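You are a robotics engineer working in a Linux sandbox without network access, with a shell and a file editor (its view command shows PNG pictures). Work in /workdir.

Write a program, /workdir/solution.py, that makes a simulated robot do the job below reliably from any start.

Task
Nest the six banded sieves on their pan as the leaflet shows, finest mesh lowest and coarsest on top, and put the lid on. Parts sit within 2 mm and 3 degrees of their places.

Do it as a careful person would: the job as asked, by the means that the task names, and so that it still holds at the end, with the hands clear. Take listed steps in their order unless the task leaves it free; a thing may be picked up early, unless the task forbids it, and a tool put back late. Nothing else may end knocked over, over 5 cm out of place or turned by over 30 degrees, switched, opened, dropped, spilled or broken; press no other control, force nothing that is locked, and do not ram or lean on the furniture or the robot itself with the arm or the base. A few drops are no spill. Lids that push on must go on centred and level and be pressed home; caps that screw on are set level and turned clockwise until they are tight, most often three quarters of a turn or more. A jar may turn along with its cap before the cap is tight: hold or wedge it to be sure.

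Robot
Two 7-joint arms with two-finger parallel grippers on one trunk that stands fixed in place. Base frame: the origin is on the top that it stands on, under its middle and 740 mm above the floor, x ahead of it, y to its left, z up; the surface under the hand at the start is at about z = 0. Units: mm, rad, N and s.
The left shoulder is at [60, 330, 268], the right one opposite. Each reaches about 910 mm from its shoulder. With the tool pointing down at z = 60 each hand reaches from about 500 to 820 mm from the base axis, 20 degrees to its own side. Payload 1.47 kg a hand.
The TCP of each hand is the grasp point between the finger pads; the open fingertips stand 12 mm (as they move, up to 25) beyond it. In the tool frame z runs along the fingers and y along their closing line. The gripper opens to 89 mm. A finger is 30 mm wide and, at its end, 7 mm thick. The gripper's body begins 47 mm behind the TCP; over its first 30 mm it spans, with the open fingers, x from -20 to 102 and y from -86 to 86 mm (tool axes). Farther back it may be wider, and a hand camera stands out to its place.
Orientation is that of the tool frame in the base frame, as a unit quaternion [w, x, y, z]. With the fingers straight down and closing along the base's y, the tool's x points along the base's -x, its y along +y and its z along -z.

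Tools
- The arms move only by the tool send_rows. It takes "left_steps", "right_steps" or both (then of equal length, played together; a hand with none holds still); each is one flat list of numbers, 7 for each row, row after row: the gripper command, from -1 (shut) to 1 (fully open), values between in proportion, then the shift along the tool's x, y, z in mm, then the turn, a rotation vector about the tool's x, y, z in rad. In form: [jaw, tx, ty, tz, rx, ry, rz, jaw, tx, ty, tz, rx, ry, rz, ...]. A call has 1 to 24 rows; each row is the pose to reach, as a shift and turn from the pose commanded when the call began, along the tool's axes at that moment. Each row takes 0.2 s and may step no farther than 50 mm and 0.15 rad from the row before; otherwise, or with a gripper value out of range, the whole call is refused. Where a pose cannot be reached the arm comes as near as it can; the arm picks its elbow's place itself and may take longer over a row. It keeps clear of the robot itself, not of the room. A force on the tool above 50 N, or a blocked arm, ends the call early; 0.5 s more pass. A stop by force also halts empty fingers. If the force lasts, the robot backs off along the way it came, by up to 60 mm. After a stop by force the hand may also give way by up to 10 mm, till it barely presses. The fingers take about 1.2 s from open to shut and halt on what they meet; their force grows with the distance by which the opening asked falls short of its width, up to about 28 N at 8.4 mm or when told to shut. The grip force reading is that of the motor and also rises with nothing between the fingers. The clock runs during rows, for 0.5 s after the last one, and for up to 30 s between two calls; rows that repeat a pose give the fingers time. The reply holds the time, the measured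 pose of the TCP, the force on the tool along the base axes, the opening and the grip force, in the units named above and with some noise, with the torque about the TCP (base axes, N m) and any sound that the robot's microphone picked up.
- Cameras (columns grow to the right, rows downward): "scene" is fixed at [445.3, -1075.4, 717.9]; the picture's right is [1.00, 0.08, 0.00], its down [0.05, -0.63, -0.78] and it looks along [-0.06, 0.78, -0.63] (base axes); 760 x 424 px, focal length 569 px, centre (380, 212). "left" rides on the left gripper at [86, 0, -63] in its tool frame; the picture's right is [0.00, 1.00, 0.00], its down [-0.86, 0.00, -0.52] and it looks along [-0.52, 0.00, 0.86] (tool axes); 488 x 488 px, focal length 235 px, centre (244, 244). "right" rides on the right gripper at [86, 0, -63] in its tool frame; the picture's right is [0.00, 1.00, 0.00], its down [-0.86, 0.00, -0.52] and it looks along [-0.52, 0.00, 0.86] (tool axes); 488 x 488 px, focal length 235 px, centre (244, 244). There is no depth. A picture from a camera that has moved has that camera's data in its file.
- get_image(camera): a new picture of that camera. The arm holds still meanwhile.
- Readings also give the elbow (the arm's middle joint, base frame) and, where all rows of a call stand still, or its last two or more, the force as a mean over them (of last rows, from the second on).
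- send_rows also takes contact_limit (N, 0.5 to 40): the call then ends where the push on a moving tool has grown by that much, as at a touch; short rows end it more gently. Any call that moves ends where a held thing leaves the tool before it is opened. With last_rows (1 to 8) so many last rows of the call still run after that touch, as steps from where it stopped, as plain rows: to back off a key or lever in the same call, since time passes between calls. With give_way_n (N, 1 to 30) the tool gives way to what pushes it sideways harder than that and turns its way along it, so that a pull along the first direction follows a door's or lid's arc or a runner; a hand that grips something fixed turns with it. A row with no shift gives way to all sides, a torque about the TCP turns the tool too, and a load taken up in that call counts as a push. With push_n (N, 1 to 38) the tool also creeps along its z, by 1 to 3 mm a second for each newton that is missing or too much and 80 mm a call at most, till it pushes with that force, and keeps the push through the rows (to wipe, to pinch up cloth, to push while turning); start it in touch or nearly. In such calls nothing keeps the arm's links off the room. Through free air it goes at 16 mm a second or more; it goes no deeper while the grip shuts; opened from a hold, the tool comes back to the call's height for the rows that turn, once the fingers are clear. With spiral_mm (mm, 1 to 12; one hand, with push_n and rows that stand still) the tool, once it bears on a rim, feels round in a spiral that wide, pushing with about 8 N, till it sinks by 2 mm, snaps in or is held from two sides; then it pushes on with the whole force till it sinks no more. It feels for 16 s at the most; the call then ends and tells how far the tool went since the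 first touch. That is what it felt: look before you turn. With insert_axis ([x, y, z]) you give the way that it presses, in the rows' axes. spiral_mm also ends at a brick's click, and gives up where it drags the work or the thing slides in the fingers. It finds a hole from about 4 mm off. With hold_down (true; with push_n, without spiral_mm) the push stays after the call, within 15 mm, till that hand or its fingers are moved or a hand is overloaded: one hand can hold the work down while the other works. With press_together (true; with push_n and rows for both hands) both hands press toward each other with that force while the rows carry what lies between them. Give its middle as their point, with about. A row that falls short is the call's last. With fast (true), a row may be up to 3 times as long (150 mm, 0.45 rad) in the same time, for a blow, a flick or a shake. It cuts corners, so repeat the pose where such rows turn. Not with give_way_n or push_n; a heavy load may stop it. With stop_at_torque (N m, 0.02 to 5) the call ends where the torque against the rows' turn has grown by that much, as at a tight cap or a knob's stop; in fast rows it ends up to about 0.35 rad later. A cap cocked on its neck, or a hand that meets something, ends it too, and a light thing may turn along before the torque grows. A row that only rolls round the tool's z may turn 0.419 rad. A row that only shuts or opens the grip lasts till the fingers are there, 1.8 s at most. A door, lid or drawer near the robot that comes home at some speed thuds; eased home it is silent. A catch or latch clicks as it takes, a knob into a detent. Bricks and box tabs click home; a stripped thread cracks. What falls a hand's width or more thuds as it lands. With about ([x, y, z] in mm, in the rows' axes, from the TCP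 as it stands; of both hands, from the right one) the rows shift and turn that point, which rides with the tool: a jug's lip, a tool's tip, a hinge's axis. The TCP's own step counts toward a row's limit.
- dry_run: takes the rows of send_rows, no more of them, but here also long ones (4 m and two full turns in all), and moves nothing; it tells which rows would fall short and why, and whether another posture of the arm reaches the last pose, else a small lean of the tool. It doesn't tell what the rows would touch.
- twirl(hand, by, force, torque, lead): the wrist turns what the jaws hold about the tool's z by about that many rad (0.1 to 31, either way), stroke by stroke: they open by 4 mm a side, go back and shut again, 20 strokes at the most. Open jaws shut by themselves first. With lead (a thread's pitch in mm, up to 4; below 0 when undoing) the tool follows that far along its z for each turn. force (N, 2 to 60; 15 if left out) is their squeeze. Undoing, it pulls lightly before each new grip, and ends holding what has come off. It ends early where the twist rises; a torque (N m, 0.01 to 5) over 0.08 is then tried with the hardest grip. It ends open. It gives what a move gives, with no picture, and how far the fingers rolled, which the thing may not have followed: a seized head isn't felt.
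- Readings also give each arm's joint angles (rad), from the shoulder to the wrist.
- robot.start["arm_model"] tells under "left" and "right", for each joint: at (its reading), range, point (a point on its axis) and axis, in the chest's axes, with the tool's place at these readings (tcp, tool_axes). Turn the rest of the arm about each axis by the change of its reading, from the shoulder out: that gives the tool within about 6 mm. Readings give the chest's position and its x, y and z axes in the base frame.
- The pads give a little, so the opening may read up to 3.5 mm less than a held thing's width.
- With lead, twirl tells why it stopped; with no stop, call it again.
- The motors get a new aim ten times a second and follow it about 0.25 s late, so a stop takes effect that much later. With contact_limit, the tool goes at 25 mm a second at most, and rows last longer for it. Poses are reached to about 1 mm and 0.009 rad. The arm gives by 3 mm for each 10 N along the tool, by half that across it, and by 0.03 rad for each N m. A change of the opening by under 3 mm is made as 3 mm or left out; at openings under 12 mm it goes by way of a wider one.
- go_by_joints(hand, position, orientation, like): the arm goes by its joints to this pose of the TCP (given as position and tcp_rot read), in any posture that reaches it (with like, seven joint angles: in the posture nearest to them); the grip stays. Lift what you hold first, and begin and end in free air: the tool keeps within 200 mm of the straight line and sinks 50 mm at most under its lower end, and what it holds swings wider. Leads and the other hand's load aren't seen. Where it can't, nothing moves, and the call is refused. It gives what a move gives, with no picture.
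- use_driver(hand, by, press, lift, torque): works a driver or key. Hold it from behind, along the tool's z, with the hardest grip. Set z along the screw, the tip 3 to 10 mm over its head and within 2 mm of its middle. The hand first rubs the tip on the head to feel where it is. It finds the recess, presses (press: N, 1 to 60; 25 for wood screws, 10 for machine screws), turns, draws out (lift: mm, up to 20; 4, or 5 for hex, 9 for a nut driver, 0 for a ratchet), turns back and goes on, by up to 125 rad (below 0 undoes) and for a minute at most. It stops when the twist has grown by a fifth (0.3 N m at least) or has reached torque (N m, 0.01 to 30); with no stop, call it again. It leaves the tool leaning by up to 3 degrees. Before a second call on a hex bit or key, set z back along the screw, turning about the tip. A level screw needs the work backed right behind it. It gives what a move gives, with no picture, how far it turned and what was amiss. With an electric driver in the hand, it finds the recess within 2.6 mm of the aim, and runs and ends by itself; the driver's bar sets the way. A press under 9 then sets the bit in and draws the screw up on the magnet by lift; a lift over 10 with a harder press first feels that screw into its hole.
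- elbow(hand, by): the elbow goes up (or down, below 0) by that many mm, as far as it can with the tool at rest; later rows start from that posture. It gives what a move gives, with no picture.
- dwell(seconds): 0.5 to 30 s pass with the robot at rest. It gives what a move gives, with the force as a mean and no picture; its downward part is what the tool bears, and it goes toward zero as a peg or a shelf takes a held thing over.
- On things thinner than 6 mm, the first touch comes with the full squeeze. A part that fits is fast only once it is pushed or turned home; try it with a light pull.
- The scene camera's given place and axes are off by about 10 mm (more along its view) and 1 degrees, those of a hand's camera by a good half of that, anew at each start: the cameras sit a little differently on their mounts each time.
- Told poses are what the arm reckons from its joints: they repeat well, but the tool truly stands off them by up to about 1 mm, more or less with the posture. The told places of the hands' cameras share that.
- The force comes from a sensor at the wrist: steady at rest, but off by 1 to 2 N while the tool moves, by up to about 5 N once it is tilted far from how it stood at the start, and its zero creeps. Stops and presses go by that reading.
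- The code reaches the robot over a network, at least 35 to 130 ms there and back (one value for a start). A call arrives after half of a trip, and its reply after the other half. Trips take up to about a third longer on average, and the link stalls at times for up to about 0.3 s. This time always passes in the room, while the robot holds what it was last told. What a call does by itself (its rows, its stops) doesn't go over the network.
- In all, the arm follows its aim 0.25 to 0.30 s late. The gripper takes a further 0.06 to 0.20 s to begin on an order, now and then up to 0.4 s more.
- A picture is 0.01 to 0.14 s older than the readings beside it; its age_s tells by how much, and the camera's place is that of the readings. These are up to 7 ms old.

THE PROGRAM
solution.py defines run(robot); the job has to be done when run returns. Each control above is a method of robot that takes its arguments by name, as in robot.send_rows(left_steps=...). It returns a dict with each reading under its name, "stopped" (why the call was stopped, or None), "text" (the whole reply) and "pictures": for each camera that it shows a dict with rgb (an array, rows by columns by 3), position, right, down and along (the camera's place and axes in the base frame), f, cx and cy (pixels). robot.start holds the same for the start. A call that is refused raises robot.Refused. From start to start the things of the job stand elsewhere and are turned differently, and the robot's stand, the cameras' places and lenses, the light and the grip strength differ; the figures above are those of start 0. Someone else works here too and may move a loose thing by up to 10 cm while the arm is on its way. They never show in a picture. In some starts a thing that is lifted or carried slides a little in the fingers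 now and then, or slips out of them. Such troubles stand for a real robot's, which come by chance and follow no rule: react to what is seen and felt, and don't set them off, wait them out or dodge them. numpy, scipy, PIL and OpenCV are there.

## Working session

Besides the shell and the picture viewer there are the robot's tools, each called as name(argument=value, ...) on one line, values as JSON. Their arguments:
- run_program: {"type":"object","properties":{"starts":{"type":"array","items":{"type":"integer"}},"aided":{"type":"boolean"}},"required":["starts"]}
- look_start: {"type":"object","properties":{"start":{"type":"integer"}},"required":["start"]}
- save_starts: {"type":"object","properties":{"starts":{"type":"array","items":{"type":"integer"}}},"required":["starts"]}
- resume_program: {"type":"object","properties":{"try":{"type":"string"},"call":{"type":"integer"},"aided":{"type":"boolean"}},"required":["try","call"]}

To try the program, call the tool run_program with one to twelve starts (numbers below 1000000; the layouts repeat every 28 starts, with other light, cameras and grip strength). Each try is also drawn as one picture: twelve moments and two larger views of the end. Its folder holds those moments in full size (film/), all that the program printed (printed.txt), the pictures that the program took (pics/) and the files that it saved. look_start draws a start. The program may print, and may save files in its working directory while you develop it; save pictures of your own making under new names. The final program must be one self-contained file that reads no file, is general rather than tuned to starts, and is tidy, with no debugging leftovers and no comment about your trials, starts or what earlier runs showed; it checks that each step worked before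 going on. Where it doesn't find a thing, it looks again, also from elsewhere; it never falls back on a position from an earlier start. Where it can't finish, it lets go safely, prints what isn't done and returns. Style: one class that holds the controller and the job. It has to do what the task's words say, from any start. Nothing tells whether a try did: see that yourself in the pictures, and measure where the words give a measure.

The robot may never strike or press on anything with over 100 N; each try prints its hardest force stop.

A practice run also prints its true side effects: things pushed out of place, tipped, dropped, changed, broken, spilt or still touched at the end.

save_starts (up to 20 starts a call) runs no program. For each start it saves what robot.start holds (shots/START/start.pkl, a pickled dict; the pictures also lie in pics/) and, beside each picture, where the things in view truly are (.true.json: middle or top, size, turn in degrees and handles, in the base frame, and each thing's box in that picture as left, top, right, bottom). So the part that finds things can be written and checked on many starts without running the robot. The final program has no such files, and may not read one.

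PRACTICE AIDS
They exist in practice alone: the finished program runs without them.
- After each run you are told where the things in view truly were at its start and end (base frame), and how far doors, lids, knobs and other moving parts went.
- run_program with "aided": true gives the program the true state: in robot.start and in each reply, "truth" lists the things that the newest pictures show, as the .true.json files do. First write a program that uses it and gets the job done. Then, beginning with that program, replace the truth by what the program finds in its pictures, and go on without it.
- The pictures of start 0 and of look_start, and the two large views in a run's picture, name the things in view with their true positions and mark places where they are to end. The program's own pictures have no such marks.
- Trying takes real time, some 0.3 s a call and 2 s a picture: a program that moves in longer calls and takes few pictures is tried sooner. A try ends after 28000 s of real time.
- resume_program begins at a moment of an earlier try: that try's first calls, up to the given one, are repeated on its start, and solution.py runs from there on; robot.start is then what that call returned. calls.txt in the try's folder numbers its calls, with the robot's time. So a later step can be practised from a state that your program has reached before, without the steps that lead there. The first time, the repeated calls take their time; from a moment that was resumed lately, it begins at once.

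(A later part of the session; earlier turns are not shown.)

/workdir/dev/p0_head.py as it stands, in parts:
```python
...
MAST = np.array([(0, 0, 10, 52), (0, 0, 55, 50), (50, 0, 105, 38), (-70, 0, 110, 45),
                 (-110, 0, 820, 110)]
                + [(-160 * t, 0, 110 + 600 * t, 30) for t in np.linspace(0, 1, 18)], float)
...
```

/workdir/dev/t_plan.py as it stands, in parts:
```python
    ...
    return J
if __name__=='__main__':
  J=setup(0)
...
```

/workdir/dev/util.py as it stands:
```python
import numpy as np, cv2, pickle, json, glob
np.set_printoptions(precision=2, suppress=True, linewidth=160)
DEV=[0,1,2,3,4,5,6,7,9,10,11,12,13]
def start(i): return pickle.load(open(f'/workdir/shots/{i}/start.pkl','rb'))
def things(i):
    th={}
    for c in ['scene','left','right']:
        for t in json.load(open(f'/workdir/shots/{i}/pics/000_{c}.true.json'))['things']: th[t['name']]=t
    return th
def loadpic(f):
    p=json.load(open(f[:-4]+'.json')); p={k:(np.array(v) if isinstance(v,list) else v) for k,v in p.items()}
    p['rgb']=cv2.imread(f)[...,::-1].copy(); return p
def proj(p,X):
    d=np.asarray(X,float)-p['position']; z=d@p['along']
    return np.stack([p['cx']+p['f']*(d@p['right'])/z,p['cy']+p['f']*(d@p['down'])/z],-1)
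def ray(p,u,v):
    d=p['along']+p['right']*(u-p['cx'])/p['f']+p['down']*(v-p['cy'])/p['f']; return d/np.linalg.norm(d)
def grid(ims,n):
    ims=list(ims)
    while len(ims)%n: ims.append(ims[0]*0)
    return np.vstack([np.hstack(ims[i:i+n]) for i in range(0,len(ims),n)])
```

```bash
cd /workdir && cat dev/base.py dev/e2.py dev/ov.py dev/lf.py; ls runs/005_start0 runs/005_start0/pics | head -80; cat runs/005_start0/printed.txt | head -150
```

```text
import numpy as np, cv2, time, pickle
from scipy.spatial.transform import Rotation as Rot
np.set_printoptions(precision=2, suppress=True, linewidth=160)
def quat(q): return Rot.from_quat([q[1],q[2],q[3],q[0]]).as_matrix()
def down(yaw, pitch=0.0):
    return Rot.from_euler('z',yaw).as_matrix()@np.diag([-1.,1,-1])@Rot.from_euler('y',pitch).as_matrix()
class B:
    def __init__(s, robot):
        s.r=robot; s.last=robot.start; s.jaw={'left':1.,'right':1.}; s.log=[]
    def pose(s,h): return np.array(s.last[h+'_position'],float), quat(s.last[h+'_tcp_rot'])
    def show(s,h,tag=''):
        l=s.last
        print(tag,h,'t',l['time_s'],'p',l[h+'_position'],'q',l[h+'_tcp_rot'],'F',l[h+'_contact_force'],'T',l[h+'_torque'],'open',l[h+'_opening'],l[h+'_grip_force'],'J',l[h+'_joint angles'],'stop',l['stopped'],list(l.get('pictures',{}).keys()))
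    def move(s,h,p,R=None,step=30,jaw=None,**kw):
        if jaw is not None: s.jaw[h]=jaw
        p0,R0=s.pose(h)
        if R is None: R=R0
        d=R0.T@(np.array(p,float)-p0); w=Rot.from_matrix(R0.T@R).as_rotvec()
        n=int(max(1,np.ceil(np.linalg.norm(d)/step),np.ceil(np.linalg.norm(w)/0.14)))
        if n>24:
            s.move(h,p0+R0@d/2,R0@Rot.from_rotvec(w/2).as_matrix(),step,**kw); return s.move(h,p,R,step,**kw)
        rows=[]
        for i in range(1,n+1): rows+=[s.jaw[h],*(d*i/n),*(w*i/n)]
        s.last=s.r.send_rows(**{h+'_steps':[float(x) for x in rows]},**kw)
        s.show(h,'move')
        return s.last
    def grip(s,h,jaw):
        s.jaw[h]=jaw
        s.last=s.r.send_rows(**{h+'_steps':[jaw,0,0,0,0,0,0]*2}); s.show(h,'grip')
    def pic(s,c):
        s.shot=s.r.get_image(camera=c); print('pic',c,[(t['name'][:6],t['centre'],t['tilt']) for t in s.shot.get('truth',[]) if 'red' in t['name'] or 'pan' in t['name']]); return s.shot['pictures'][c]
    def truth(s,name,rep=None):
        for t in (rep or s.last)['truth']:
            if name in t['name']: return t
def run(robot):
    b=B(robot)
    h='right'
    goj(b,'left',[300,450,400],np.pi)
    print(b.last['text'])
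    yaw=np.pi
    goj(b,h,[496,-139+51,140],yaw)
    b.move(h,[496,-139+51,70],down(yaw),jaw=-0.3)
    b.move(h,[496,-139+51,39],down(yaw),step=5,contact_limit=5)
    b.grip(h,-1)
    b.move(h,[496,-139+51,100],down(yaw),step=10)
    b.pic(h)
    goj(b,h,[301,-194+51,100],yaw)
    b.pic(h)
    for dx,dy in [(0,0),(1,0),(2,0),(3,0),(4,0),(-1,0),(-2,0),(-3,0),(0,1),(0,2),(0,3),(0,-1),(0,-2),(0,-3),(0,0)]:
        print('OFFSET',dx,dy)
        t=b.truth('pan',b.shot)['centre']
        p=np.array([t[0]+dx,t[1]+51+dy,76])
        b.move(h,p,down(yaw),step=10)
        b.move(h,p,down(yaw),step=10)
        b.move(h,p-[0,0,20],down(yaw),step=2,contact_limit=4)
        b.pic(h)
        q=b.pose(h)[0]; q[2]=76
        if (dx,dy)!=(0,0) or b.last['time_s']<60: b.move(h,q,down(yaw),step=10)
    b.grip(h,-0.5)
    b.move(h,b.pose(h)[0]+[0,0,70],down(yaw))
    b.pic(h)
    goj(b,h,[678,-406,100],yaw)
    b.pic(h)
    b.move(h,[678,-406,60],down(yaw),jaw=0.1)
    b.pic(h)
    b.move(h,[678,-406,20],down(yaw),step=3,contact_limit=4)
    b.move(h,b.pose(h)[0]+[0,0,6],down(yaw))
    b.pic(h)
    b.grip(h,-1)
    b.move(h,[678,-406,120],down(yaw))
    b.pic(h)
    goj(b,h,[301,-194,140],yaw)
    b.pic(h)
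    b.move(h,[301,-194,110],down(yaw))
    b.move(h,[301,-194,70],down(yaw),step=2,contact_limit=4)
    b.pic(h)
    b.grip(h,0.2)
    b.move(h,[301,-194,180],down(yaw))
    b.pic(h)
    print(b.shot['truth'])
exec(open('dev/util.py').read()); exec(open('dev/base.py').read()); exec(open('dev/kin.py').read())
# frame index: 0 base,1 after q2,2 after q3 (origin shoulder),3 after q4 (origin elbow),4 after q5 (origin wrist),5 after q6 (origin wrist),6 tool
S=[(0,0,0,-240,66),(0,0,0,-160,56),(0,0,0,-80,56),(0,0,0,0,60),
 (1,0,75,0,58),(1,0,80,65,56),(1,0,10,110,64),
 (2,10,0,200,56),(2,52,0,293,58),
 (3,0,-75,0,55),(3,-60,-80,65,55),(3,-77,-5,90,58),(3,-77,0,170,50),
 (4,0,-30,-115,45),(4,0,-65,-55,38),(4,0,-55,0,48),
 (5,0,0,0,50),(5,-76,0,0,50),(5,-76,0,55,45),
 (6,0,0,-145,52),(6,0,18,-110,40),(6,0,-18,-110,40),(6,0,22,-70,32),(6,0,-22,-70,32),(6,-45,0,-102,32),(6,90,0,-68,22),(6,58,0,-92,15)]
def spheres(h,q):
    s=SG[h]; R0=np.eye(3); R2=rz(s*q[0])@ry(q[1]); R3=R2@rz(s*q[2]); R4=R3@ry(q[3]); R5=R4@rz(s*q[4]); R6=R5@ry(q[5])
    p,R,e,w=fk(h,q)
    F=[(SH[h],R0),(SH[h],R2),(SH[h],R3),(e,R4),(w,R5),(w,R6),(p,R)]
    return [(F[k][0]+F[k][1]@np.array([x,y*(s if k<6 else 1),z]),r) for k,x,y,z,r in S]
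SIDE=[1,1,1,-1,1,1,1]
ims=[]
for i in [1,6,9,7]:
    s=start(i);p=s['pictures']['scene']
    im=cv2.resize(p['rgb'][...,::-1],None,fx=1.3,fy=1.3,interpolation=cv2.INTER_CUBIC)
    for h in SH:
        for (c,r),sp in zip(spheres(h,s[h+'_joint angles']),S):
            z=(c-p['position'])@p['along']
            if z>50: cv2.circle(im,tuple(int(a) for a in proj(p,c)*1.3),int(1.3*r*p['f']/z),[(0,0,0),(0,0,255),(0,160,0),(255,0,0),(255,0,255),(0,160,255),(255,255,0)][sp[0]],1)
    ims.append(im)
cv2.imwrite('m1.png',grid(ims,2))
exec(open('dev/util.py').read())
def rect(p,t,k=1.0):
    a=np.radians(t['yaw']); e=np.array([np.cos(a),np.sin(a),0]); n=np.array([-e[1],e[0],0])
    o=np.array([*t['centre'][:2],0])-96.5*n; up=np.array([0,0,265/297])+n*134/297
    U,V=np.meshgrid(np.arange(-240,240,1/k),np.arange(320,-20,-1/k))
    uv=proj(p,o+U[...,None]*e+V[...,None]*up).astype(np.float32)
    return cv2.remap(p['rgb'][...,::-1],uv[...,0]-.5,uv[...,1]-.5,cv2.INTER_CUBIC)
ims=[]
for i,c in [(0,'scene'),(1,'scene'),(2,'scene'),(3,'scene'),(4,'scene'),(5,'left'),(6,'left'),(7,'scene'),(9,'left'),(10,'scene'),(11,'scene'),(12,'left'),(13,'scene'),(13,'left'),(1,'left'),(2,'left')]:
    im=rect(start(i)['pictures'][c],things(i)['sieve stack leaflet']); cv2.rectangle(im,(30,23),(450,320),(255,0,255)); ims.append(im)
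cv2.imwrite('m1.png',grid(ims,4))
runs/005_start0:
calls.txt
film
film.png
pics
printed.txt
solution.py

runs/005_start0/pics:
000_left.json
000_left.png
000_right.json
000_right.png
000_scene.json
000_scene.png
009_right.json
009_right.png
011_right.json
011_right.png
016_right.json
016_right.png
022_right.json
022_right.png
028_right.json
028_right.png
034_right.json
034_right.png
040_right.json
040_right.png
046_right.json
046_right.png
052_right.json
052_right.png
058_right.json
058_right.png
064_right.json
064_right.png
070_right.json
070_right.png
075_right.json
075_right.png
081_right.json
081_right.png
087_right.json
087_right.png
093_right.json
093_right.png
099_right.json
099_right.png
103_right.json
103_right.png
105_right.json
105_right.png
107_right.json
107_right.png
111_right.json
111_right.png
114_right.json
114_right.png
117_right.json
117_right.png
120_right.json
120_right.png
124_right.json
124_right.png
want [300, 450, 400] [-0.46 -0.66  0.    2.12  0.    1.69 -0.46] real 2.2
goj left t 2.3 p [383.8, 347.3, 405.2] q [-0.021, 0.905, -0.426, 0.008] F [-4.5, -2.0, 2.9] T [0.14, -0.09, 0.08] open 87.8 0.0 J [-0.086, -0.508, 0.038, 2.012, -0.012, 1.602, -0.932] stop stopped (left hand): the force on the tool passed its limit at 74 N (the readings are from after the stop); the commanded pose is now the measured one []
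time_s: 2.3
left_position: [383.8, 347.3, 405.2]
left_tcp_rot: [-0.021, 0.905, -0.426, 0.008]
left_contact_force: [-4.5, -2.0, 2.9]
left_torque: [0.14, -0.09, 0.08]
left_opening: 87.8
left_grip_force: 0.0
left_joint angles: [-0.086, -0.508, 0.038, 2.012, -0.012, 1.602, -0.932]
left_elbow: [-36.2, 320.2, 550.1]
right_position: [388.4, -451.8, 326.7]
right_tcp_rot: [0.0, -0.001, 1.0, 0.0]
right_contact_force: [0.1, -0.4, 0.1]
right_torque: [0.06, 0.01, 0.0]
right_opening: 88.9
right_grip_force: 0.0
right_joint angles: [-1.025, -0.52, 0.515, 2.173, 0.248, 1.436, 2.538]
right_elbow: [27.1, -225.9, 544.9]
chest position: [-0.0, 0.2, 268.0]
chest axes: [[1.0, 0.0002, 0.0001], [-0.0002, 1.0, 0.0001], [-0.0001, -0.0001, 1.0]]
stops so far: 1, the hardest at 74 N
stopped (left hand): the force on the tool passed its limit at 74 N (the readings are from after the stop); the commanded pose is now the measured one
want [496, -88, 140] [0.51 0.2  0.   2.06 0.   0.88 0.51] real 2.9
goj right t 5.4 p [495.9, -87.9, 140.1] q [0.003, 1.0, 0.001, 0.002] F [0.1, -0.1, -0.1] T [0.01, 0.02, 0.0] open 88.9 0.0 J [0.473, 0.199, 0.038, 2.061, -0.016, 0.881, 0.518] stop None []
move right t 6.5 p [496.0, -87.3, 70.7] q [-0.001, 1.0, 0.0, -0.003] F [0.5, 0.0, 0.1] T [0.01, 0.06, 0.0] open 31.0 0.0 J [0.468, 0.325, 0.04, 2.114, -0.014, 0.707, 0.517] stop None []
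move right t 8.5 p [495.8, -88.7, 38.0] q [-0.001, 1.0, 0.001, 0.002] F [0.2, -0.2, 0.2] T [0.03, 0.03, 0.0] open 31.0 0.1 J [0.471, 0.391, 0.035, 2.135, -0.024, 0.614, 0.522] stop None []
grip right t 10.3 p [495.8, -88.8, 38.0] q [0.0, 1.0, 0.0, 0.002] F [0.1, -0.1, 0.2] T [0.0, -0.04, 0.01] open 5.0 26.6 J [0.471, 0.391, 0.035, 2.135, -0.024, 0.614, 0.524] stop None []
move right t 12.2 p [496.0, -87.6, 100.3] q [-0.003, 1.0, 0.0, -0.002] F [0.2, -0.2, -1.4] T [0.08, 0.03, 0.0] open 5.0 26.5 J [0.463, 0.265, 0.044, 2.1, -0.009, 0.777, 0.511] stop None []
pic right [('red-ba', [495.0, -138.0, 81.0], 1), ('small ', [301.0, -194.0, 15.0], 0)]
want [301, -143, 100] [ 0.66 -0.34  0.    2.79  0.    0.69  0.66] real 3.8
goj right t 14.6 p [301.6, -142.7, 100.1] q [0.0, 1.0, 0.0, -0.002] F [0.4, -0.4, -1.0] T [0.13, 0.04, 0.0] open 5.0 26.3 J [0.635, -0.339, 0.024, 2.789, 0.017, 0.693, 0.646] stop None []
pic right [('red-ba', [300.0, -193.0, 81.0], 0), ('small ', [301.0, -194.0, 15.0], 0)]
OFFSET 0 0
move right t 15.8 p [300.8, -143.0, 75.8] q [-0.001, 1.0, 0.0, 0.003] F [-0.1, -0.1, -1.5] T [0.06, -0.01, 0.01] open 5.0 26.7 J [0.632, -0.267, 0.031, 2.82, 0.014, 0.583, 0.651] stop None []
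move right t 16.6 p [301.4, -143.0, 76.8] q [0.002, 1.0, 0.0, -0.002] F [0.5, 0.0, -1.1] T [0.07, 0.06, 0.0] open 5.0 26.9 J [0.63, -0.262, 0.031, 2.81, 0.012, 0.599, 0.651] stop None []
move right t 19.2 p [301.6, -142.7, 60.9] q [0.002, 1.0, 0.0, -0.001] F [-0.6, -0.1, 0.2] T [0.06, -0.06, 0.0] open 5.0 26.7 J [0.628, -0.206, 0.035, 2.822, 0.01, 0.527, 0.653] stop stopped in row 10 (right hand): the force on the tool changed by as much as was asked; the commanded pose now lies on the row's line, as far along as the tool got []
pic right [('red-ba', [300.0, -193.0, 42.0], 0), ('small ', [300.0, -194.0, 15.0], 0)]
move right t 20.2 p [300.7, -143.2, 76.0] q [-0.002, 1.0, 0.0, 0.001] F [0.4, -0.2, -1.1] T [0.09, 0.06, 0.0] open 5.0 26.7 J [0.628, -0.269, 0.033, 2.82, 0.019, 0.585, 0.646] stop None []
OFFSET 1 0
move right t 20.9 p [301.0, -143.2, 76.0] q [-0.003, 1.0, 0.0, 0.001] F [0.5, -0.3, -1.0] T [0.1, 0.07, 0.0] open 5.0 26.3 J [0.628, -0.267, 0.033, 2.82, 0.019, 0.583, 0.646] stop None []
move right t 21.7 p [301.0, -143.1, 75.6] q [0.002, 1.0, 0.0, 0.002] F [0.3, -0.1, -1.1] T [0.07, 0.04, 0.0] open 5.0 26.9 J [0.627, -0.264, 0.038, 2.817, 0.01, 0.586, 0.654] stop None []
move right t 24.2 p [301.8, -142.4, 61.1] q [0.001, 1.0, 0.0, -0.002] F [0.3, -0.3, 0.2] T [0.07, 0.02, 0.0] open 5.0 27.0 J [0.625, -0.204, 0.037, 2.82, 0.017, 0.529, 0.648] stop stopped in row 10 (right hand): the force on the tool changed by as much as was asked; the commanded pose now lies on the row's line, as far along as the tool got []
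pic right [('red-ba', [300.0, -193.0, 42.0], 0), ('small ', [300.0, -194.0, 15.0], 0)]
move right t 26.0 p [301.2, -142.8, 75.5] q [0.001, 1.0, 0.0, -0.003] F [0.1, 0.0, -1.3] T [0.06, 0.02, 0.0] open 5.0 26.8 J [0.625, -0.258, 0.037, 2.812, 0.021, 0.593, 0.644] stop None []
OFFSET 2 0
move right t 26.8 p [300.9, -142.7, 76.2] q [-0.001, 1.0, 0.0, 0.002] F [0.1, -0.2, -1.0] T [0.08, 0.02, 0.0] open 5.0 26.7 J [0.625, -0.267, 0.04, 2.819, 0.017, 0.585, 0.649] stop None []
move right t 27.6 p [302.2, -144.1, 75.8] q [-0.001, 1.0, -0.001, 0.002] F [0.5, -0.3, -1.1] T [0.1, 0.07, 0.0] open 5.0 26.7 J [0.621, -0.264, 0.038, 2.819, 0.016, 0.583, 0.646] stop None []
move right t 30.1 p [302.4, -142.4, 60.8] q [-0.001, 1.0, 0.0, 0.003] F [0.4, -0.1, -0.1] T [0.06, 0.06, 0.0] open 5.0 26.7 J [0.62, -0.206, 0.042, 2.826, 0.014, 0.518, 0.649] stop stopped in row 10 (right hand): the force on the tool changed by as much as was asked; the commanded pose now lies on the row's line, as far along as the tool got []
pic right [('red-ba', [301.0, -193.0, 42.0], 1), ('small ', [301.0, -193.0, 15.0], 0)]
move right t 31.1 p [302.0, -142.8, 76.2] q [0.003, 1.0, 0.0, -0.006] F [0.1, -0.4, -1.4] T [0.12, 0.02, -0.01] open 5.0 27.0 J [0.621, -0.251, 0.04, 2.801, 0.023, 0.604, 0.641] stop None []
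OFFSET 3 0
move right t 31.9 p [304.6, -141.1, 75.8] q [0.001, 1.0, 0.0, 0.0] F [0.3, -0.3, -1.5] T [0.09, 0.04, 0.0] open 5.0 27.0 J [0.618, -0.248, 0.044, 2.803, 0.016, 0.586, 0.648] stop None []
move right t 32.8 p [303.3, -142.7, 75.6] q [-0.004, 1.0, 0.0, 0.0] F [0.3, -0.3, -1.2] T [0.09, 0.05, 0.0] open 5.0 27.1 J [0.621, -0.258, 0.035, 2.815, 0.028, 0.581, 0.632] stop None []
move right t 35.4 p [304.2, -142.0, 60.6] q [-0.001, 1.0, 0.0, 0.001] F [0.2, -0.1, 0.3] T [0.03, 0.05, 0.0] open 5.0 26.7 J [0.614, -0.197, 0.044, 2.817, 0.017, 0.52, 0.644] stop stopped in row 10 (right hand): the force on the tool changed by as much as was asked; the commanded pose now lies on the row's line, as far along as the tool got []
pic right [('red-ba', [303.0, -192.0, 42.0], 1), ('small ', [302.0, -192.0, 15.0], 0)]
move right t 36.4 p [304.0, -142.0, 75.5] q [0.003, 1.0, 0.0, 0.001] F [0.2, -0.1, -1.5] T [0.07, 0.03, 0.0] open 5.0 26.8 J [0.613, -0.25, 0.049, 2.805, 0.012, 0.59, 0.651] stop None []
OFFSET 4 0
move right t 37.2 p [306.3, -140.8, 76.9] q [-0.003, 1.0, 0.0, 0.001] F [0.5, 0.0, -1.3] T [0.06, 0.07, 0.0] open 5.0 26.8 J [0.616, -0.25, 0.042, 2.801, 0.024, 0.586, 0.635] stop None []
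move right t 37.9 p [305.2, -140.9, 75.3] q [0.001, 1.0, 0.0, 0.001] F [0.6, -0.3, -1.3] T [0.09, 0.09, 0.0] open 5.0 26.8 J [0.613, -0.244, 0.049, 2.801, 0.016, 0.585, 0.646] stop None []
move right t 40.6 p [306.4, -140.7, 60.5] q [0.001, 1.0, 0.0, 0.001] F [-0.3, -0.4, 1.3] T [-0.07, 0.19, -0.01] open 5.0 26.4 J [0.609, -0.188, 0.051, 2.808, 0.012, 0.522, 0.648] stop stopped in row 10 (right hand): the force on the tool changed by as much as was asked; the commanded pose now lies on the row's line, as far along as the tool got []
pic right [('red-ba', [305.0, -191.0, 42.0], 1), ('small ', [304.0, -191.0, 15.0], 0)]
move right t 41.6 p [306.2, -141.1, 75.6] q [0.001, 1.0, 0.0, -0.004] F [0.6, 0.1, -1.4] T [0.04, 0.08, -0.01] open 5.0 26.3 J [0.611, -0.239, 0.045, 2.794, 0.026, 0.593, 0.634] stop None []
OFFSET -1 0
move right t 42.4 p [303.4, -140.0, 76.3] q [-0.001, 1.0, 0.0, 0.001] F [0.4, -0.2, -1.4] T [0.08, 0.06, 0.0] open 5.0 27.0 J [0.614, -0.253, 0.054, 2.806, 0.024, 0.586, 0.646] stop None []
move right t 43.1 p [303.2, -140.0, 75.9] q [-0.001, 1.0, 0.0, 0.001] F [0.4, -0.1, -1.3] T [0.08, 0.07, 0.0] open 5.0 26.1 J [0.614, -0.251, 0.054, 2.806, 0.024, 0.585, 0.646] stop None []
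move right t 45.6 p [303.0, -139.9, 61.2] q [0.0, 1.0, 0.0, 0.0] F [0.7, -0.1, 0.0] T [0.0, 0.11, 0.01] open 5.0 26.7 J [0.611, -0.197, 0.058, 2.815, 0.023, 0.525, 0.649] stop stopped in row 10 (right hand): the force on the tool changed by as much as was asked; the commanded pose now lies on the row's line, as far along as the tool got []
pic right [('red-ba', [302.0, -190.0, 42.0], 0), ('small ', [303.0, -191.0, 15.0], 0)]
move right t 46.6 p [302.6, -140.2, 76.1] q [-0.001, 1.0, 0.0, 0.001] F [0.7, 0.1, -1.1] T [0.05, 0.1, 0.0] open 5.0 26.9 J [0.613, -0.255, 0.058, 2.808, 0.026, 0.585, 0.646] stop None []
OFFSET -2 0
move right t 47.4 p [301.6, -140.0, 75.7] q [0.004, 1.0, 0.0, -0.003] F [0.4, 0.1, -1.4] T [0.04, 0.06, 0.0] open 5.0 27.0 J [0.611, -0.25, 0.059, 2.801, 0.024, 0.599, 0.649] stop None []
move right t 48.1 p [300.4, -140.3, 76.3] q [-0.003, 1.0, 0.0, 0.001] F [0.4, -0.5, -1.2] T [0.13, 0.06, 0.0] open 5.0 26.2 J [0.614, -0.264, 0.058, 2.817, 0.031, 0.585, 0.644] stop None []
move right t 50.9 p [300.9, -139.5, 60.9] q [0.002, 1.0, 0.0, 0.0] F [0.2, -0.2, 0.6] T [0.0, 0.15, 0.01] open 5.0 27.0 J [0.609, -0.201, 0.066, 2.819, 0.021, 0.527, 0.656] stop stopped in row 11 (right hand): the force on the tool changed by as much as was asked; the commanded pose now lies on the row's line, as far along as the tool got []
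pic right [('red-ba', [300.0, -190.0, 42.0], 0), ('small ', [301.0, -190.0, 15.0], 0)]
move right t 51.9 p [300.8, -139.8, 76.2] q [0.001, 1.0, 0.0, 0.001] F [0.4, 0.0, -1.5] T [0.05, 0.06, 0.0] open 5.0 26.7 J [0.609, -0.258, 0.066, 2.81, 0.024, 0.588, 0.653] stop None []
OFFSET -3 0
move right t 52.6 p [297.9, -138.5, 75.7] q [-0.004, 1.0, 0.0, 0.001] F [0.7, -0.2, -1.1] T [0.08, 0.11, 0.0] open 5.0 26.9 J [0.616, -0.265, 0.065, 2.82, 0.04, 0.579, 0.646] stop None []
move right t 53.4 p [298.0, -139.6, 75.8] q [0.002, 1.0, 0.001, -0.004] F [0.5, -0.1, -1.3] T [0.07, 0.07, 0.0] open 5.0 26.6 J [0.614, -0.26, 0.066, 2.81, 0.033, 0.599, 0.649] stop None []
move right t 56.0 p [298.6, -139.0, 61.0] q [0.001, 1.0, 0.0, 0.0] F [0.4, -0.4, 0.3] T [0.01, 0.17, 0.01] open 5.0 26.5 J [0.609, -0.206, 0.073, 2.824, 0.026, 0.525, 0.658] stop stopped in row 10 (right hand): the force on the tool changed by as much as was asked; the commanded pose now lies on the row's line, as far along as the tool got []
pic right [('red-ba', [297.0, -189.0, 42.0], 0), ('small ', [299.0, -189.0, 15.0], 0)]
move right t 57.0 p [297.9, -138.9, 75.7] q [0.001, 1.0, 0.001, 0.001] F [0.3, 0.1, -1.2] T [0.03, 0.05, 0.0] open 5.0 27.1 J [0.609, -0.264, 0.073, 2.817, 0.03, 0.586, 0.654] stop None []
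OFFSET 0 1
move right t 57.8 p [299.1, -136.8, 76.8] q [0.0, 1.0, 0.0, 0.001] F [0.6, -0.2, -1.3] T [0.11, 0.07, 0.0] open 5.0 26.7 J [0.611, -0.258, 0.075, 2.81, 0.031, 0.588, 0.658] stop None []
move right t 58.6 p [299.1, -136.6, 75.6] q [-0.001, 1.0, 0.0, 0.002] F [0.5, -0.1, -1.3] T [0.07, 0.07, 0.0] open 5.0 26.4 J [0.611, -0.257, 0.075, 2.812, 0.033, 0.583, 0.656] stop None []
move right t 61.0 p [299.3, -137.5, 60.7] q [-0.001, 1.0, 0.0, -0.002] F [0.0, -0.2, 0.3] T [0.01, 0.05, -0.02] open 5.0 26.4 J [0.609, -0.201, 0.073, 2.819, 0.038, 0.525, 0.648] stop stopped in row 10 (right hand): the force on the tool changed by as much as was asked; the commanded pose now lies on the row's line, as far along as the tool got []
pic right [('red-ba', [298.0, -188.0, 42.0], 0), ('small ', [298.0, -189.0, 15.0], 0)]
move right t 62.0 p [298.6, -137.6, 76.5] q [-0.002, 1.0, 0.0, -0.002] F [0.2, 0.0, -1.4] T [0.06, 0.04, 0.0] open 5.0 26.5 J [0.609, -0.26, 0.073, 2.81, 0.042, 0.592, 0.644] stop None []
OFFSET 0 2
move right t 62.8 p [297.8, -136.1, 75.6] q [0.002, 1.0, 0.0, 0.003] F [0.6, 0.2, -1.1] T [0.04, 0.09, 0.0] open 5.0 26.8 J [0.607, -0.257, 0.086, 2.812, 0.028, 0.585, 0.667] stop None []
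move right t 63.6 p [298.1, -135.8, 76.1] q [0.001, 1.0, 0.0, -0.002] F [0.3, 0.1, -1.3] T [0.05, 0.04, -0.01] open 5.0 27.0 J [0.609, -0.255, 0.08, 2.805, 0.038, 0.595, 0.656] stop None []
move right t 66.3 p [298.4, -135.6, 60.7] q [0.001, 1.0, 0.0, 0.002] F [0.6, 0.0, 0.1] T [0.0, 0.15, 0.0] open 5.0 27.2 J [0.606, -0.201, 0.087, 2.819, 0.03, 0.522, 0.665] stop stopped in row 11 (right hand): the force on the tool changed by as much as was asked; the commanded pose now lies on the row's line, as far along as the tool got []
pic right [('red-ba', [297.0, -186.0, 42.0], 0), ('small ', [298.0, -187.0, 15.0], 0)]
move right t 67.3 p [298.2, -135.6, 76.5] q [-0.001, 1.0, 0.0, -0.002] F [0.3, -0.1, -1.4] T [0.07, 0.05, -0.01] open 5.0 27.2 J [0.607, -0.255, 0.082, 2.806, 0.044, 0.592, 0.651] stop None []
OFFSET 0 3
move right t 68.1 p [298.0, -133.7, 75.8] q [-0.002, 1.0, 0.0, -0.001] F [0.4, 0.1, -1.3] T [0.04, 0.07, 0.0] open 5.0 27.1 J [0.611, -0.251, 0.084, 2.805, 0.045, 0.585, 0.654] stop None []
move right t 68.8 p [297.8, -132.6, 76.2] q [0.001, 1.0, 0.0, 0.003] F [0.6, 0.3, -1.2] T [0.03, 0.1, 0.0] open 5.0 26.1 J [0.607, -0.253, 0.096, 2.806, 0.031, 0.583, 0.674] stop None []
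move right t 70.7 p [298.1, -132.9, 67.5] q [0.002, 1.0, 0.0, 0.004] F [0.5, -0.1, 0.3] T [0.04, 0.12, 0.01] open 5.0 27.1 J [0.606, -0.223, 0.096, 2.812, 0.03, 0.55, 0.674] stop stopped in row 7 (right hand): the force on the tool changed by as much as was asked; the commanded pose now lies on the row's line, as far along as the tool got []
pic right [('red-ba', [297.0, -183.0, 49.0], 0), ('small ', [298.0, -187.0, 15.0], 0)]
move right t 71.5 p [298.4, -133.0, 76.5] q [-0.004, 1.0, 0.0, -0.003] F [0.5, 0.0, -1.0] T [0.05, 0.07, -0.01] open 5.0 27.5 J [0.611, -0.25, 0.082, 2.801, 0.054, 0.592, 0.644] stop None []
OFFSET 0 -1
move right t 72.3 p [297.6, -136.8, 75.5] q [0.002, 1.0, 0.0, 0.001] F [0.5, 0.2, -1.0] T [0.03, 0.08, -0.01] open 5.0 26.7 J [0.602, -0.258, 0.089, 2.812, 0.033, 0.588, 0.66] stop None []
move right t 73.0 p [297.8, -136.6, 76.4] q [0.001, 1.0, 0.0, 0.001] F [0.4, 0.1, -1.0] T [0.05, 0.06, -0.01] open 5.0 26.7 J [0.602, -0.26, 0.089, 2.812, 0.035, 0.59, 0.66] stop None []
move right t 75.9 p [298.7, -136.8, 59.7] q [0.001, 1.0, 0.0, -0.002] F [0.6, 0.1, 0.2] T [0.01, 0.03, 0.0] open 5.0 27.5 J [0.599, -0.195, 0.089, 2.817, 0.037, 0.525, 0.654] stop stopped in row 11 (right hand): the force on the tool changed by as much as was asked; the commanded pose now lies on the row's line, as far along as the tool got []
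pic right [('red-ba', [297.0, -187.0, 41.0], 0), ('small ', [298.0, -187.0, 15.0], 0)]
move right t 76.9 p [298.0, -136.9, 76.2] q [0.0, 1.0, 0.0, -0.003] F [0.2, 0.3, -1.7] T [0.03, 0.05, 0.0] open 5.0 26.3 J [0.6, -0.257, 0.087, 2.808, 0.045, 0.593, 0.648] stop None []
OFFSET 0 -2
move right t 77.7 p [298.1, -138.0, 76.0] q [-0.002, 1.0, 0.0, 0.002] F [0.7, 0.1, -1.5] T [0.05, 0.12, -0.01] open 5.0 27.1 J [0.599, -0.265, 0.087, 2.819, 0.042, 0.581, 0.648] stop None []
move right t 78.5 p [298.1, -138.7, 75.6] q [0.001, 1.0, 0.0, 0.003] F [1.0, 0.1, -1.1] T [0.02, 0.14, -0.01] open 5.0 26.7 J [0.597, -0.264, 0.089, 2.817, 0.035, 0.583, 0.654] stop None []
move right t 81.2 p [298.3, -137.3, 59.5] q [0.001, 1.0, 0.0, -0.002] F [0.2, 0.3, -0.7] T [0.03, 0.03, 0.01] open 5.0 26.6 J [0.593, -0.197, 0.093, 2.819, 0.038, 0.524, 0.653] stop stopped in row 10 (right hand): the force on the tool changed by as much as was asked; the commanded pose now lies on the row's line, as far along as the tool got []
pic right [('red-ba', [297.0, -187.0, 41.0], 0), ('small ', [297.0, -187.0, 15.0], 0)]
move right t 82.2 p [298.3, -137.2, 76.7] q [-0.001, 1.0, 0.0, -0.001] F [0.8, 0.4, -1.1] T [0.03, 0.11, 0.0] open 5.0 26.7 J [0.595, -0.262, 0.091, 2.81, 0.045, 0.593, 0.648] stop None []
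OFFSET 0 -3
move right t 83.0 p [296.3, -139.8, 75.6] q [-0.001, 1.0, 0.0, -0.001] F [0.6, 0.0, -1.5] T [0.06, 0.1, 0.0] open 5.0 26.9 J [0.595, -0.269, 0.089, 2.82, 0.047, 0.59, 0.642] stop None []
move right t 83.8 p [297.6, -138.7, 76.5] q [-0.001, 1.0, 0.0, -0.001] F [0.8, 0.7, -1.0] T [-0.04, 0.11, -0.01] open 5.0 26.8 J [0.595, -0.265, 0.089, 2.815, 0.045, 0.592, 0.644] stop None []
move right t 86.7 p [297.1, -138.6, 59.8] q [0.006, 1.0, 0.0, 0.002] F [0.5, 0.0, 0.2] T [-0.08, 0.12, 0.02] open 5.0 26.9 J [0.585, -0.204, 0.106, 2.824, 0.023, 0.525, 0.67] stop stopped in row 11 (right hand): the force on the tool changed by as much as was asked; the commanded pose now lies on the row's line, as far along as the tool got []
pic right [('red-ba', [296.0, -189.0, 42.0], 1), ('small ', [296.0, -188.0, 15.0], 0)]
move right t 87.7 p [296.4, -139.4, 75.5] q [-0.004, 1.0, 0.0, 0.001] F [0.1, 0.1, -1.0] T [0.05, 0.03, 0.0] open 5.0 27.0 J [0.595, -0.272, 0.089, 2.826, 0.056, 0.581, 0.634] stop None []
OFFSET 0 0
move right t 88.4 p [296.4, -136.9, 76.6] q [-0.001, 1.0, 0.0, 0.001] F [0.4, 0.1, -1.5] T [0.06, 0.06, -0.01] open 5.0 26.3 J [0.593, -0.267, 0.099, 2.817, 0.049, 0.588, 0.649] stop None []
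move right t 89.2 p [296.3, -136.9, 76.2] q [-0.001, 1.0, 0.0, 0.001] F [0.2, 0.0, -1.2] T [0.06, 0.03, -0.01] open 5.0 26.1 J [0.593, -0.267, 0.099, 2.819, 0.047, 0.586, 0.649] stop None []
move right t 92.0 p [296.2, -136.9, 60.5] q [0.0, 1.0, 0.0, 0.0] F [-0.2, 0.0, 0.4] T [-0.01, 0.07, 0.0] open 5.0 26.9 J [0.59, -0.209, 0.105, 2.827, 0.045, 0.522, 0.653] stop stopped in row 11 (right hand): the force on the tool changed by as much as was asked; the commanded pose now lies on the row's line, as far along as the tool got []
pic right [('red-ba', [295.0, -187.0, 42.0], 0), ('small ', [296.0, -188.0, 15.0], 0)]
grip right t 93.4 p [296.2, -136.9, 60.5] q [0.0, 1.0, 0.0, 0.0] F [0.2, 0.0, 0.1] T [0.0, 0.04, -0.01] open 22.0 0.2 J [0.59, -0.209, 0.105, 2.827, 0.044, 0.522, 0.653] stop None []
move right t 94.5 p [295.2, -137.4, 130.6] q [-0.001, 1.0, 0.0, 0.001] F [0.6, 0.4, 0.2] T [-0.05, 0.09, 0.0] open 22.0 0.1 J [0.592, -0.433, 0.099, 2.758, 0.058, 0.813, 0.641] stop None []
pic right [('red-ba', [295.0, -187.0, 42.0], 1), ('small ', [296.0, -188.0, 15.0], 0)]
want [678, -406, 100] [-0.12  0.64  0.    1.51  0.    0.99 -0.12] real 2.1
goj right t 96.8 p [678.1, -406.6, 99.7] q [-0.003, 1.0, -0.002, 0.001] F [0.3, 0.1, -0.1] T [-0.02, 0.06, 0.0] open 22.0 0.1 J [-0.117, 0.646, -0.01, 1.51, 0.014, 0.986, -0.131] stop None []
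pic right [('red-ba', [295.0, -187.0, 42.0], 1), ('small ', [296.0, -188.0, 15.0], 0)]
move right t 97.8 p [678.1, -405.5, 60.0] q [0.001, 1.0, 0.003, -0.002] F [-0.1, 0.1, 0.1] T [-0.02, -0.02, -0.01] open 49.0 0.1 J [-0.112, 0.705, -0.012, 1.529, 0.007, 0.909, -0.133] stop None []
pic right [('red-ba', [295.0, -187.0, 42.0], 1), ('small ', [296.0, -188.0, 15.0], 0)]
move right t 100.6 p [677.7, -405.4, 34.4] q [0.0, 1.0, 0.001, -0.001] F [0.5, 0.3, 0.6] T [-0.01, 0.03, -0.01] open 49.0 0.1 J [-0.112, 0.745, -0.012, 1.543, 0.009, 0.855, -0.129] stop stopped in row 11 (right hand): the force on the tool changed by as much as was asked; the commanded pose now lies on the row's line, as far along as the tool got []
move right t 101.4 p [677.3, -405.7, 40.2] q [0.001, 1.0, 0.001, -0.001] F [0.1, 0.4, -0.6] T [-0.05, 0.01, -0.01] open 49.0 0.1 J [-0.112, 0.735, -0.012, 1.541, 0.009, 0.867, -0.129] stop None []
pic right [('red-ba', [295.0, -187.0, 42.0], 1), ('small ', [296.0, -188.0, 15.0], 0)]
grip right t 103.2 p [677.6, -405.8, 40.7] q [0.001, 1.0, -0.001, -0.001] F [0.0, 0.0, 0.0] T [0.03, 0.04, 0.0] open 22.0 27.9 J [-0.112, 0.735, -0.012, 1.539, 0.01, 0.867, -0.126] stop None []
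move right t 104.5 p [677.2, -406.2, 119.9] q [0.001, 1.0, -0.001, 0.002] F [0.3, 0.0, -1.1] T [0.01, 0.06, -0.01] open 22.0 27.7 J [-0.112, 0.614, -0.014, 1.501, 0.009, 1.023, -0.126] stop None []
pic right [('red-ba', [295.0, -187.0, 42.0], 1)]
want [301, -194, 140] [ 0.51 -0.57  0.    2.82  0.    0.89  0.51] real 4.4
goj right t 107.6 p [301.4, -194.1, 140.8] q [0.0, 1.0, -0.001, 0.0] F [0.5, 0.0, -1.1] T [0.01, 0.08, -0.01] open 22.0 28.1 J [0.501, -0.567, 0.012, 2.82, 0.009, 0.89, 0.508] stop None []
pic right [('red-ba', [295.0, -187.0, 42.0], 1), ('small ', [296.0, -188.0, 15.0], 0)]
move right t 108.6 p [301.1, -193.5, 109.1] q [0.0, 1.0, -0.001, 0.0] F [0.3, 0.1, -1.1] T [-0.01, 0.06, 0.0] open 22.0 27.9 J [0.499, -0.487, 0.017, 2.871, 0.01, 0.757, 0.508] stop None []
move right t 110.5 p [301.4, -193.7, 100.9] q [0.001, 1.0, -0.001, 0.0] F [0.4, -0.2, 0.0] T [-0.02, 0.03, 0.01] open 22.0 27.8 J [0.497, -0.459, 0.019, 2.88, 0.01, 0.721, 0.508] stop stopped in row 7 (right hand): the force on the tool changed by as much as was asked; the commanded pose now lies on the row's line, as far along as the tool got []
pic right [('red-ba', [295.0, -187.0, 42.0], 1), ('small ', [296.0, -188.0, 15.0], 0)]
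grip right t 112.1 p [301.4, -193.7, 100.9] q [0.001, 1.0, -0.001, 0.0] F [0.0, 0.0, 0.0] T [0.01, 0.01, -0.01] open 52.9 0.1 J [0.497, -0.459, 0.019, 2.88, 0.01, 0.721, 0.508] stop None []
move right t 113.3 p [299.9, -195.1, 180.1] q [0.0, 1.0, 0.004, 0.002] F [0.2, 0.2, -0.3] T [-0.02, 0.02, -0.01] open 52.9 0.1 J [0.492, -0.651, 0.019, 2.752, 0.012, 1.038, 0.494] stop None []
pic right [('red-ba', [295.0, -187.0, 42.0], 1), ('small ', [296.0, -188.0, 15.0], 0)]
[{'name': 'red-banded sieve', 'centre': [295.0, -187.0, 42.0], 'size': [105.0, 105.0, 38.0], 'yaw': -87.0, 'tilt': 1, 'foot_top_z': [22.0, 61.0]}, {'name': 'blue-banded sieve', 'centre': [112.0, 80.0, 19.0], 'size': [105.0, 105.0, 38.0], 'yaw': 132.0, 'tilt': 0, 'foot_top_z': [0.0, 38.0]}, {'name': 'yellow-banded sieve', 'centre': [270.0, -344.0, 19.0], 'size': [105.0, 105.0, 38.0], 'yaw': 49.0, 'tilt': 0, 'foot_top_z': [0.0, 38.0]}, {'name': 'green-banded sieve', 'centre': [392.0, -9.0, 19.0], 'size': [105.0, 105.0, 38.0], 'yaw': 32.0, 'tilt': 0, 'foot_top_z': [0.0, 38.0]}, {'name': 'white-banded sieve', 'centre': [392.0, -559.0, 19.0], 'size': [105.0, 105.0, 38.0], 'yaw': 40.0, 'tilt': 0, 'foot_top_z': [0.0, 38.0]}, {'name': 'black-banded sieve', 'centre': [166.0, -76.0, 19.0], 'size': [105.0, 105.0, 38.0], 'yaw': -73.0, 'tilt': 0, 'foot_top_z': [0.0, 38.0]}, {'name': 'small sieve lid', 'centre': [299.0, -192.0, 74.0], 'size': [105.0, 105.0, 33.0], 'yaw': 111.0, 'tilt': 14, 'foot_top_z': [41.0, 107.0]}, {'name': 'small sieve pan', 'centre': [296.0, -188.0, 15.0], 'size': [105.0, 105.0, 30.0], 'yaw': -42.0, 'tilt': 0, 'foot_top_z': [0.0, 30.0]}, {'name': 'sieve stack leaflet', 'centre': [581.0, 65.0, 133.0], 'size': [420.0, 193.0, 265.0], 'yaw': -43.0, 'tilt': 0, 'foot_top_z': [0.0, 265.0]}, {'name': 'sealed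 sample jar', 'centre': [219.0, 474.0, 57.0], 'size': [80.0, 80.0, 114.0], 'yaw': -45.0, 'tilt': 0, 'foot_top_z': [0.0, 114.0]}]
```

View /workdir/start0/pics/000_scene.png

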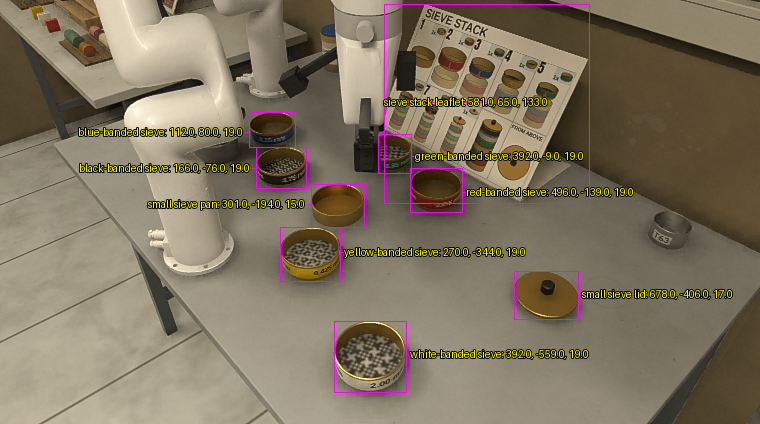

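```bash
cd /workdir && cat > dev/show.py <<'EOF'
import sys
exec(open('/workdir/dev/util.py').read())
n=int(sys.argv[1]); k=float(sys.argv[2]); ims=[]
for f in sys.argv[3:]:
    im=cv2.imread(f); im=cv2.resize(im,None,fx=k,fy=k,interpolation=cv2.INTER_CUBIC if k>1 else cv2.INTER_AREA)
    cv2.putText(im,'/'.join(f.split('/')[-3::2]),(4,14),0,0.45,(255,255,0),1); ims.append(im)
H=max(i.shape[0] for i in ims);W=max(i.shape[1] for i in ims)
ims=[cv2.copyMakeBorder(i,0,H-i.shape[0],0,W-i.shape[1],0) for i in ims]
cv2.imwrite('/workdir/m1.png',grid(ims,n))
EOF
P=runs/005_start0/pics; python3 dev/show.py 3 1.3 $P/009_right.png $P/011_right.png $P/016_right.png $P/103_right.png $P/105_right.png $P/117_right.png
```

```text
(no output)
```

View /workdir/m1.png

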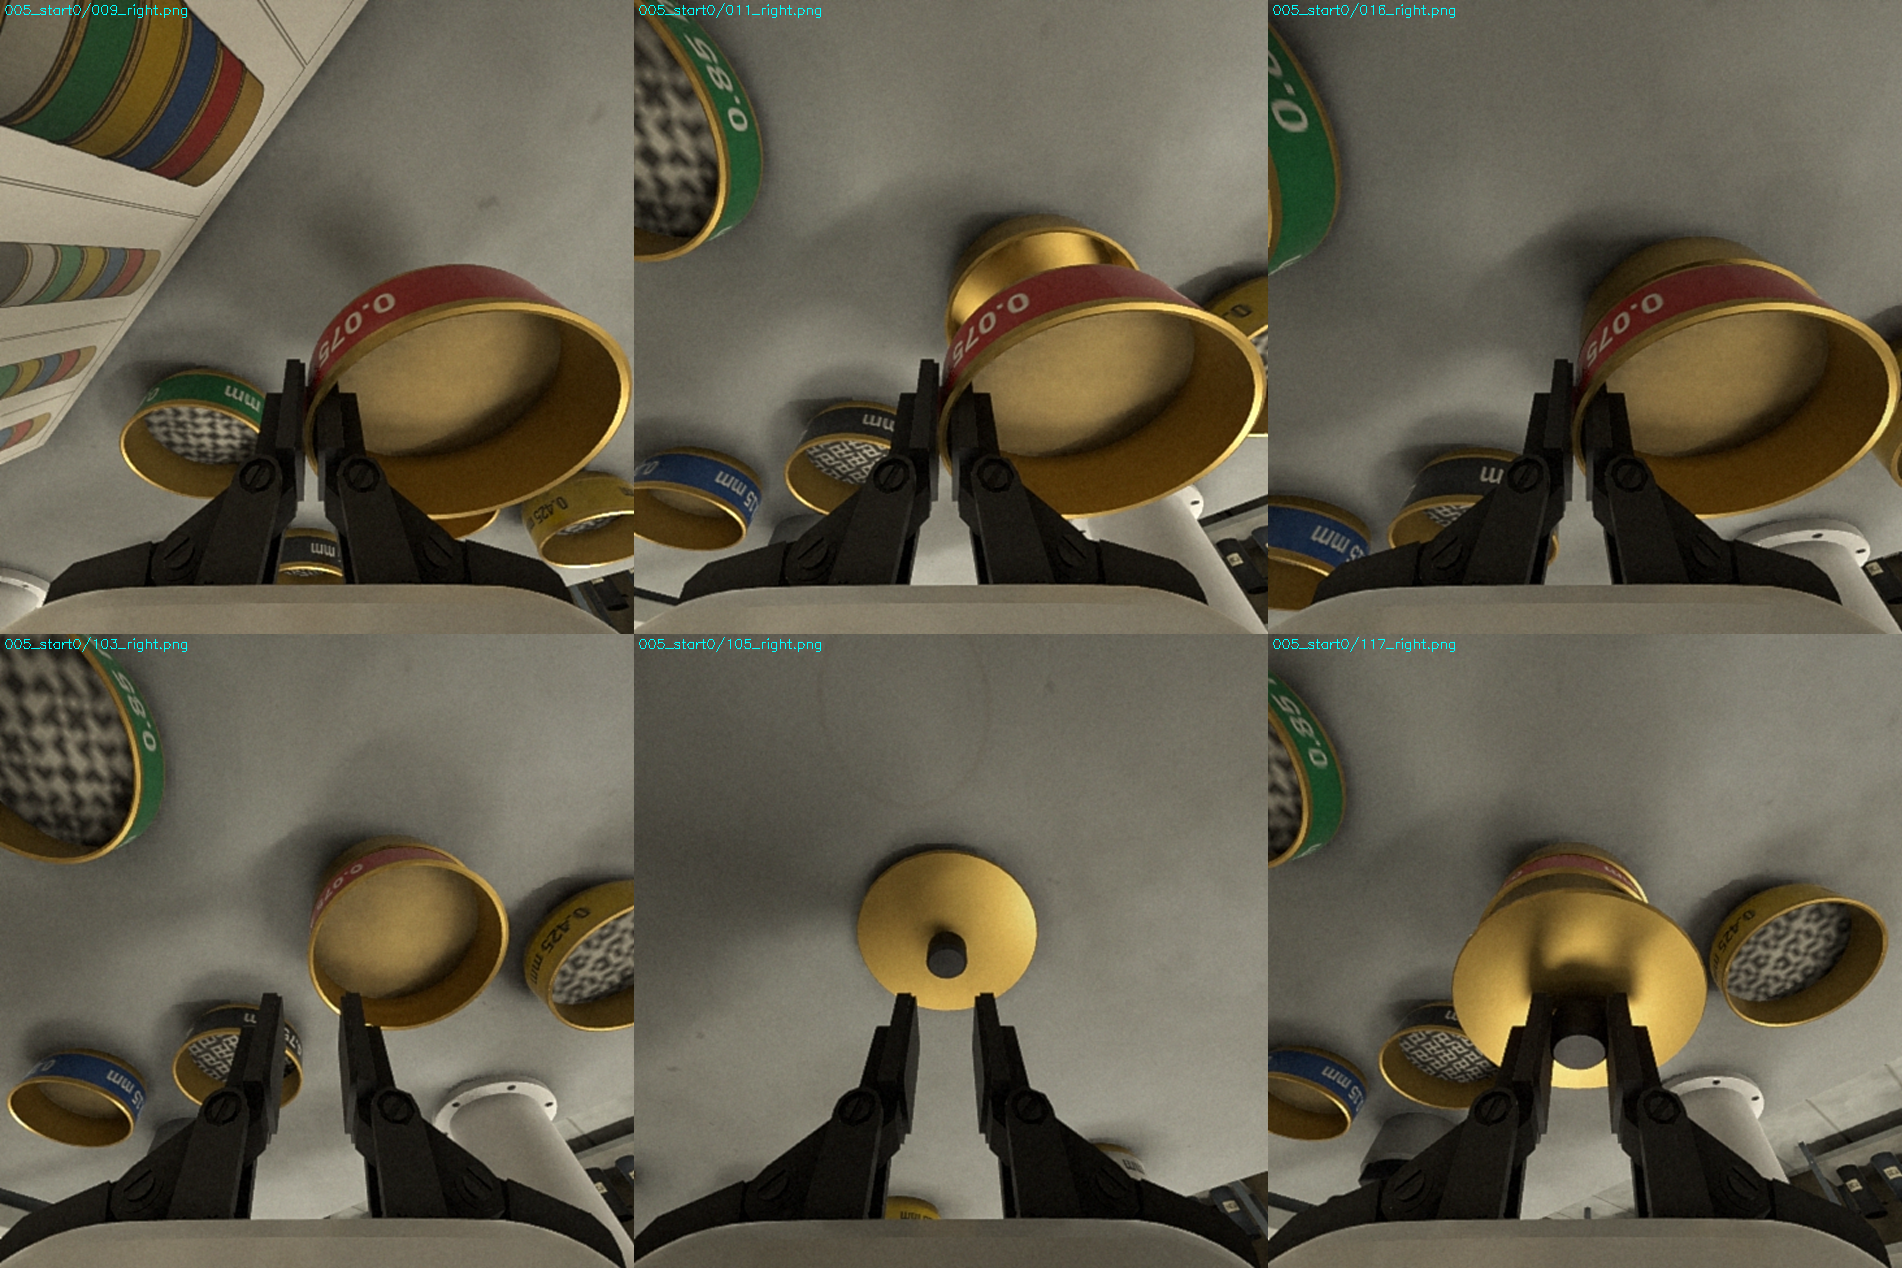

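```bash
cd /workdir && cat > dev/ov2.py <<'EOF'
exec(open('dev/t_plan.py').read().split("if __name__")[0])
ims=[]
for i in DEV:
    p=start(i)['pictures']['scene']
    k=4
    c=proj(p,[20,0,90]); 
    im=cv2.resize(p['rgb'][...,::-1],None,fx=k,fy=k,interpolation=cv2.INTER_CUBIC)
    for x,y,z,r in MAST:
        X=np.array([x,y,z]); d=(X-p['position'])@p['along']
        if d>50: cv2.circle(im,tuple(int(a) for a in proj(p,X)*k),int(k*r*p['f']/d),(0,0,255),1)
    im=cv2.copyMakeBorder(im,400,400,400,400,0)
    u,v=(c*k+400).astype(int)
    print(i,c,p['position'])
    if 220<u<im.shape[1]-220 and 220<v<im.shape[0]-220:
        im=im[v-220:v+220,u-220:u+220].copy(); cv2.putText(im,str(i),(5,20),0,.7,(0,255,255),2); ims.append(im)
cv2.imwrite('m1.png',grid(ims,4))
EOF
python3 dev/ov2.py
```

```text
0 [224.53 119.2 ] [  445.3 -1075.4   717.9]
1 [239.36 261.6 ] [-217.7 -437.4 1425.5]
2 [257.33 131.94] [  615.8 -1264.4   981.9]
3 [320.15 261.67] [-870.8    0.1 1055.6]
4 [145.25 225.02] [-362.9 -895.4  650.3]
5 [230.63 362.62] [ -51.2 -284.5 1072.1]
6 [294.08 298.69] [-257.8 -195.6 1396.7]
7 [193.15 239.02] [  50.  -504.1 1106.9]
9 [327.99 269.62] [-1067.    245.6  1131.2]
10 [370.18 390.53] [-223.5  322.2  837.6]
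11 [366.07 130.02] [  869.3 -1285.9   795.6]
12 [377.83 349.31] [ -94.1    4.9 1065.2]
13 [396.76 360.64] [-77.4 205.1 829. ]
```

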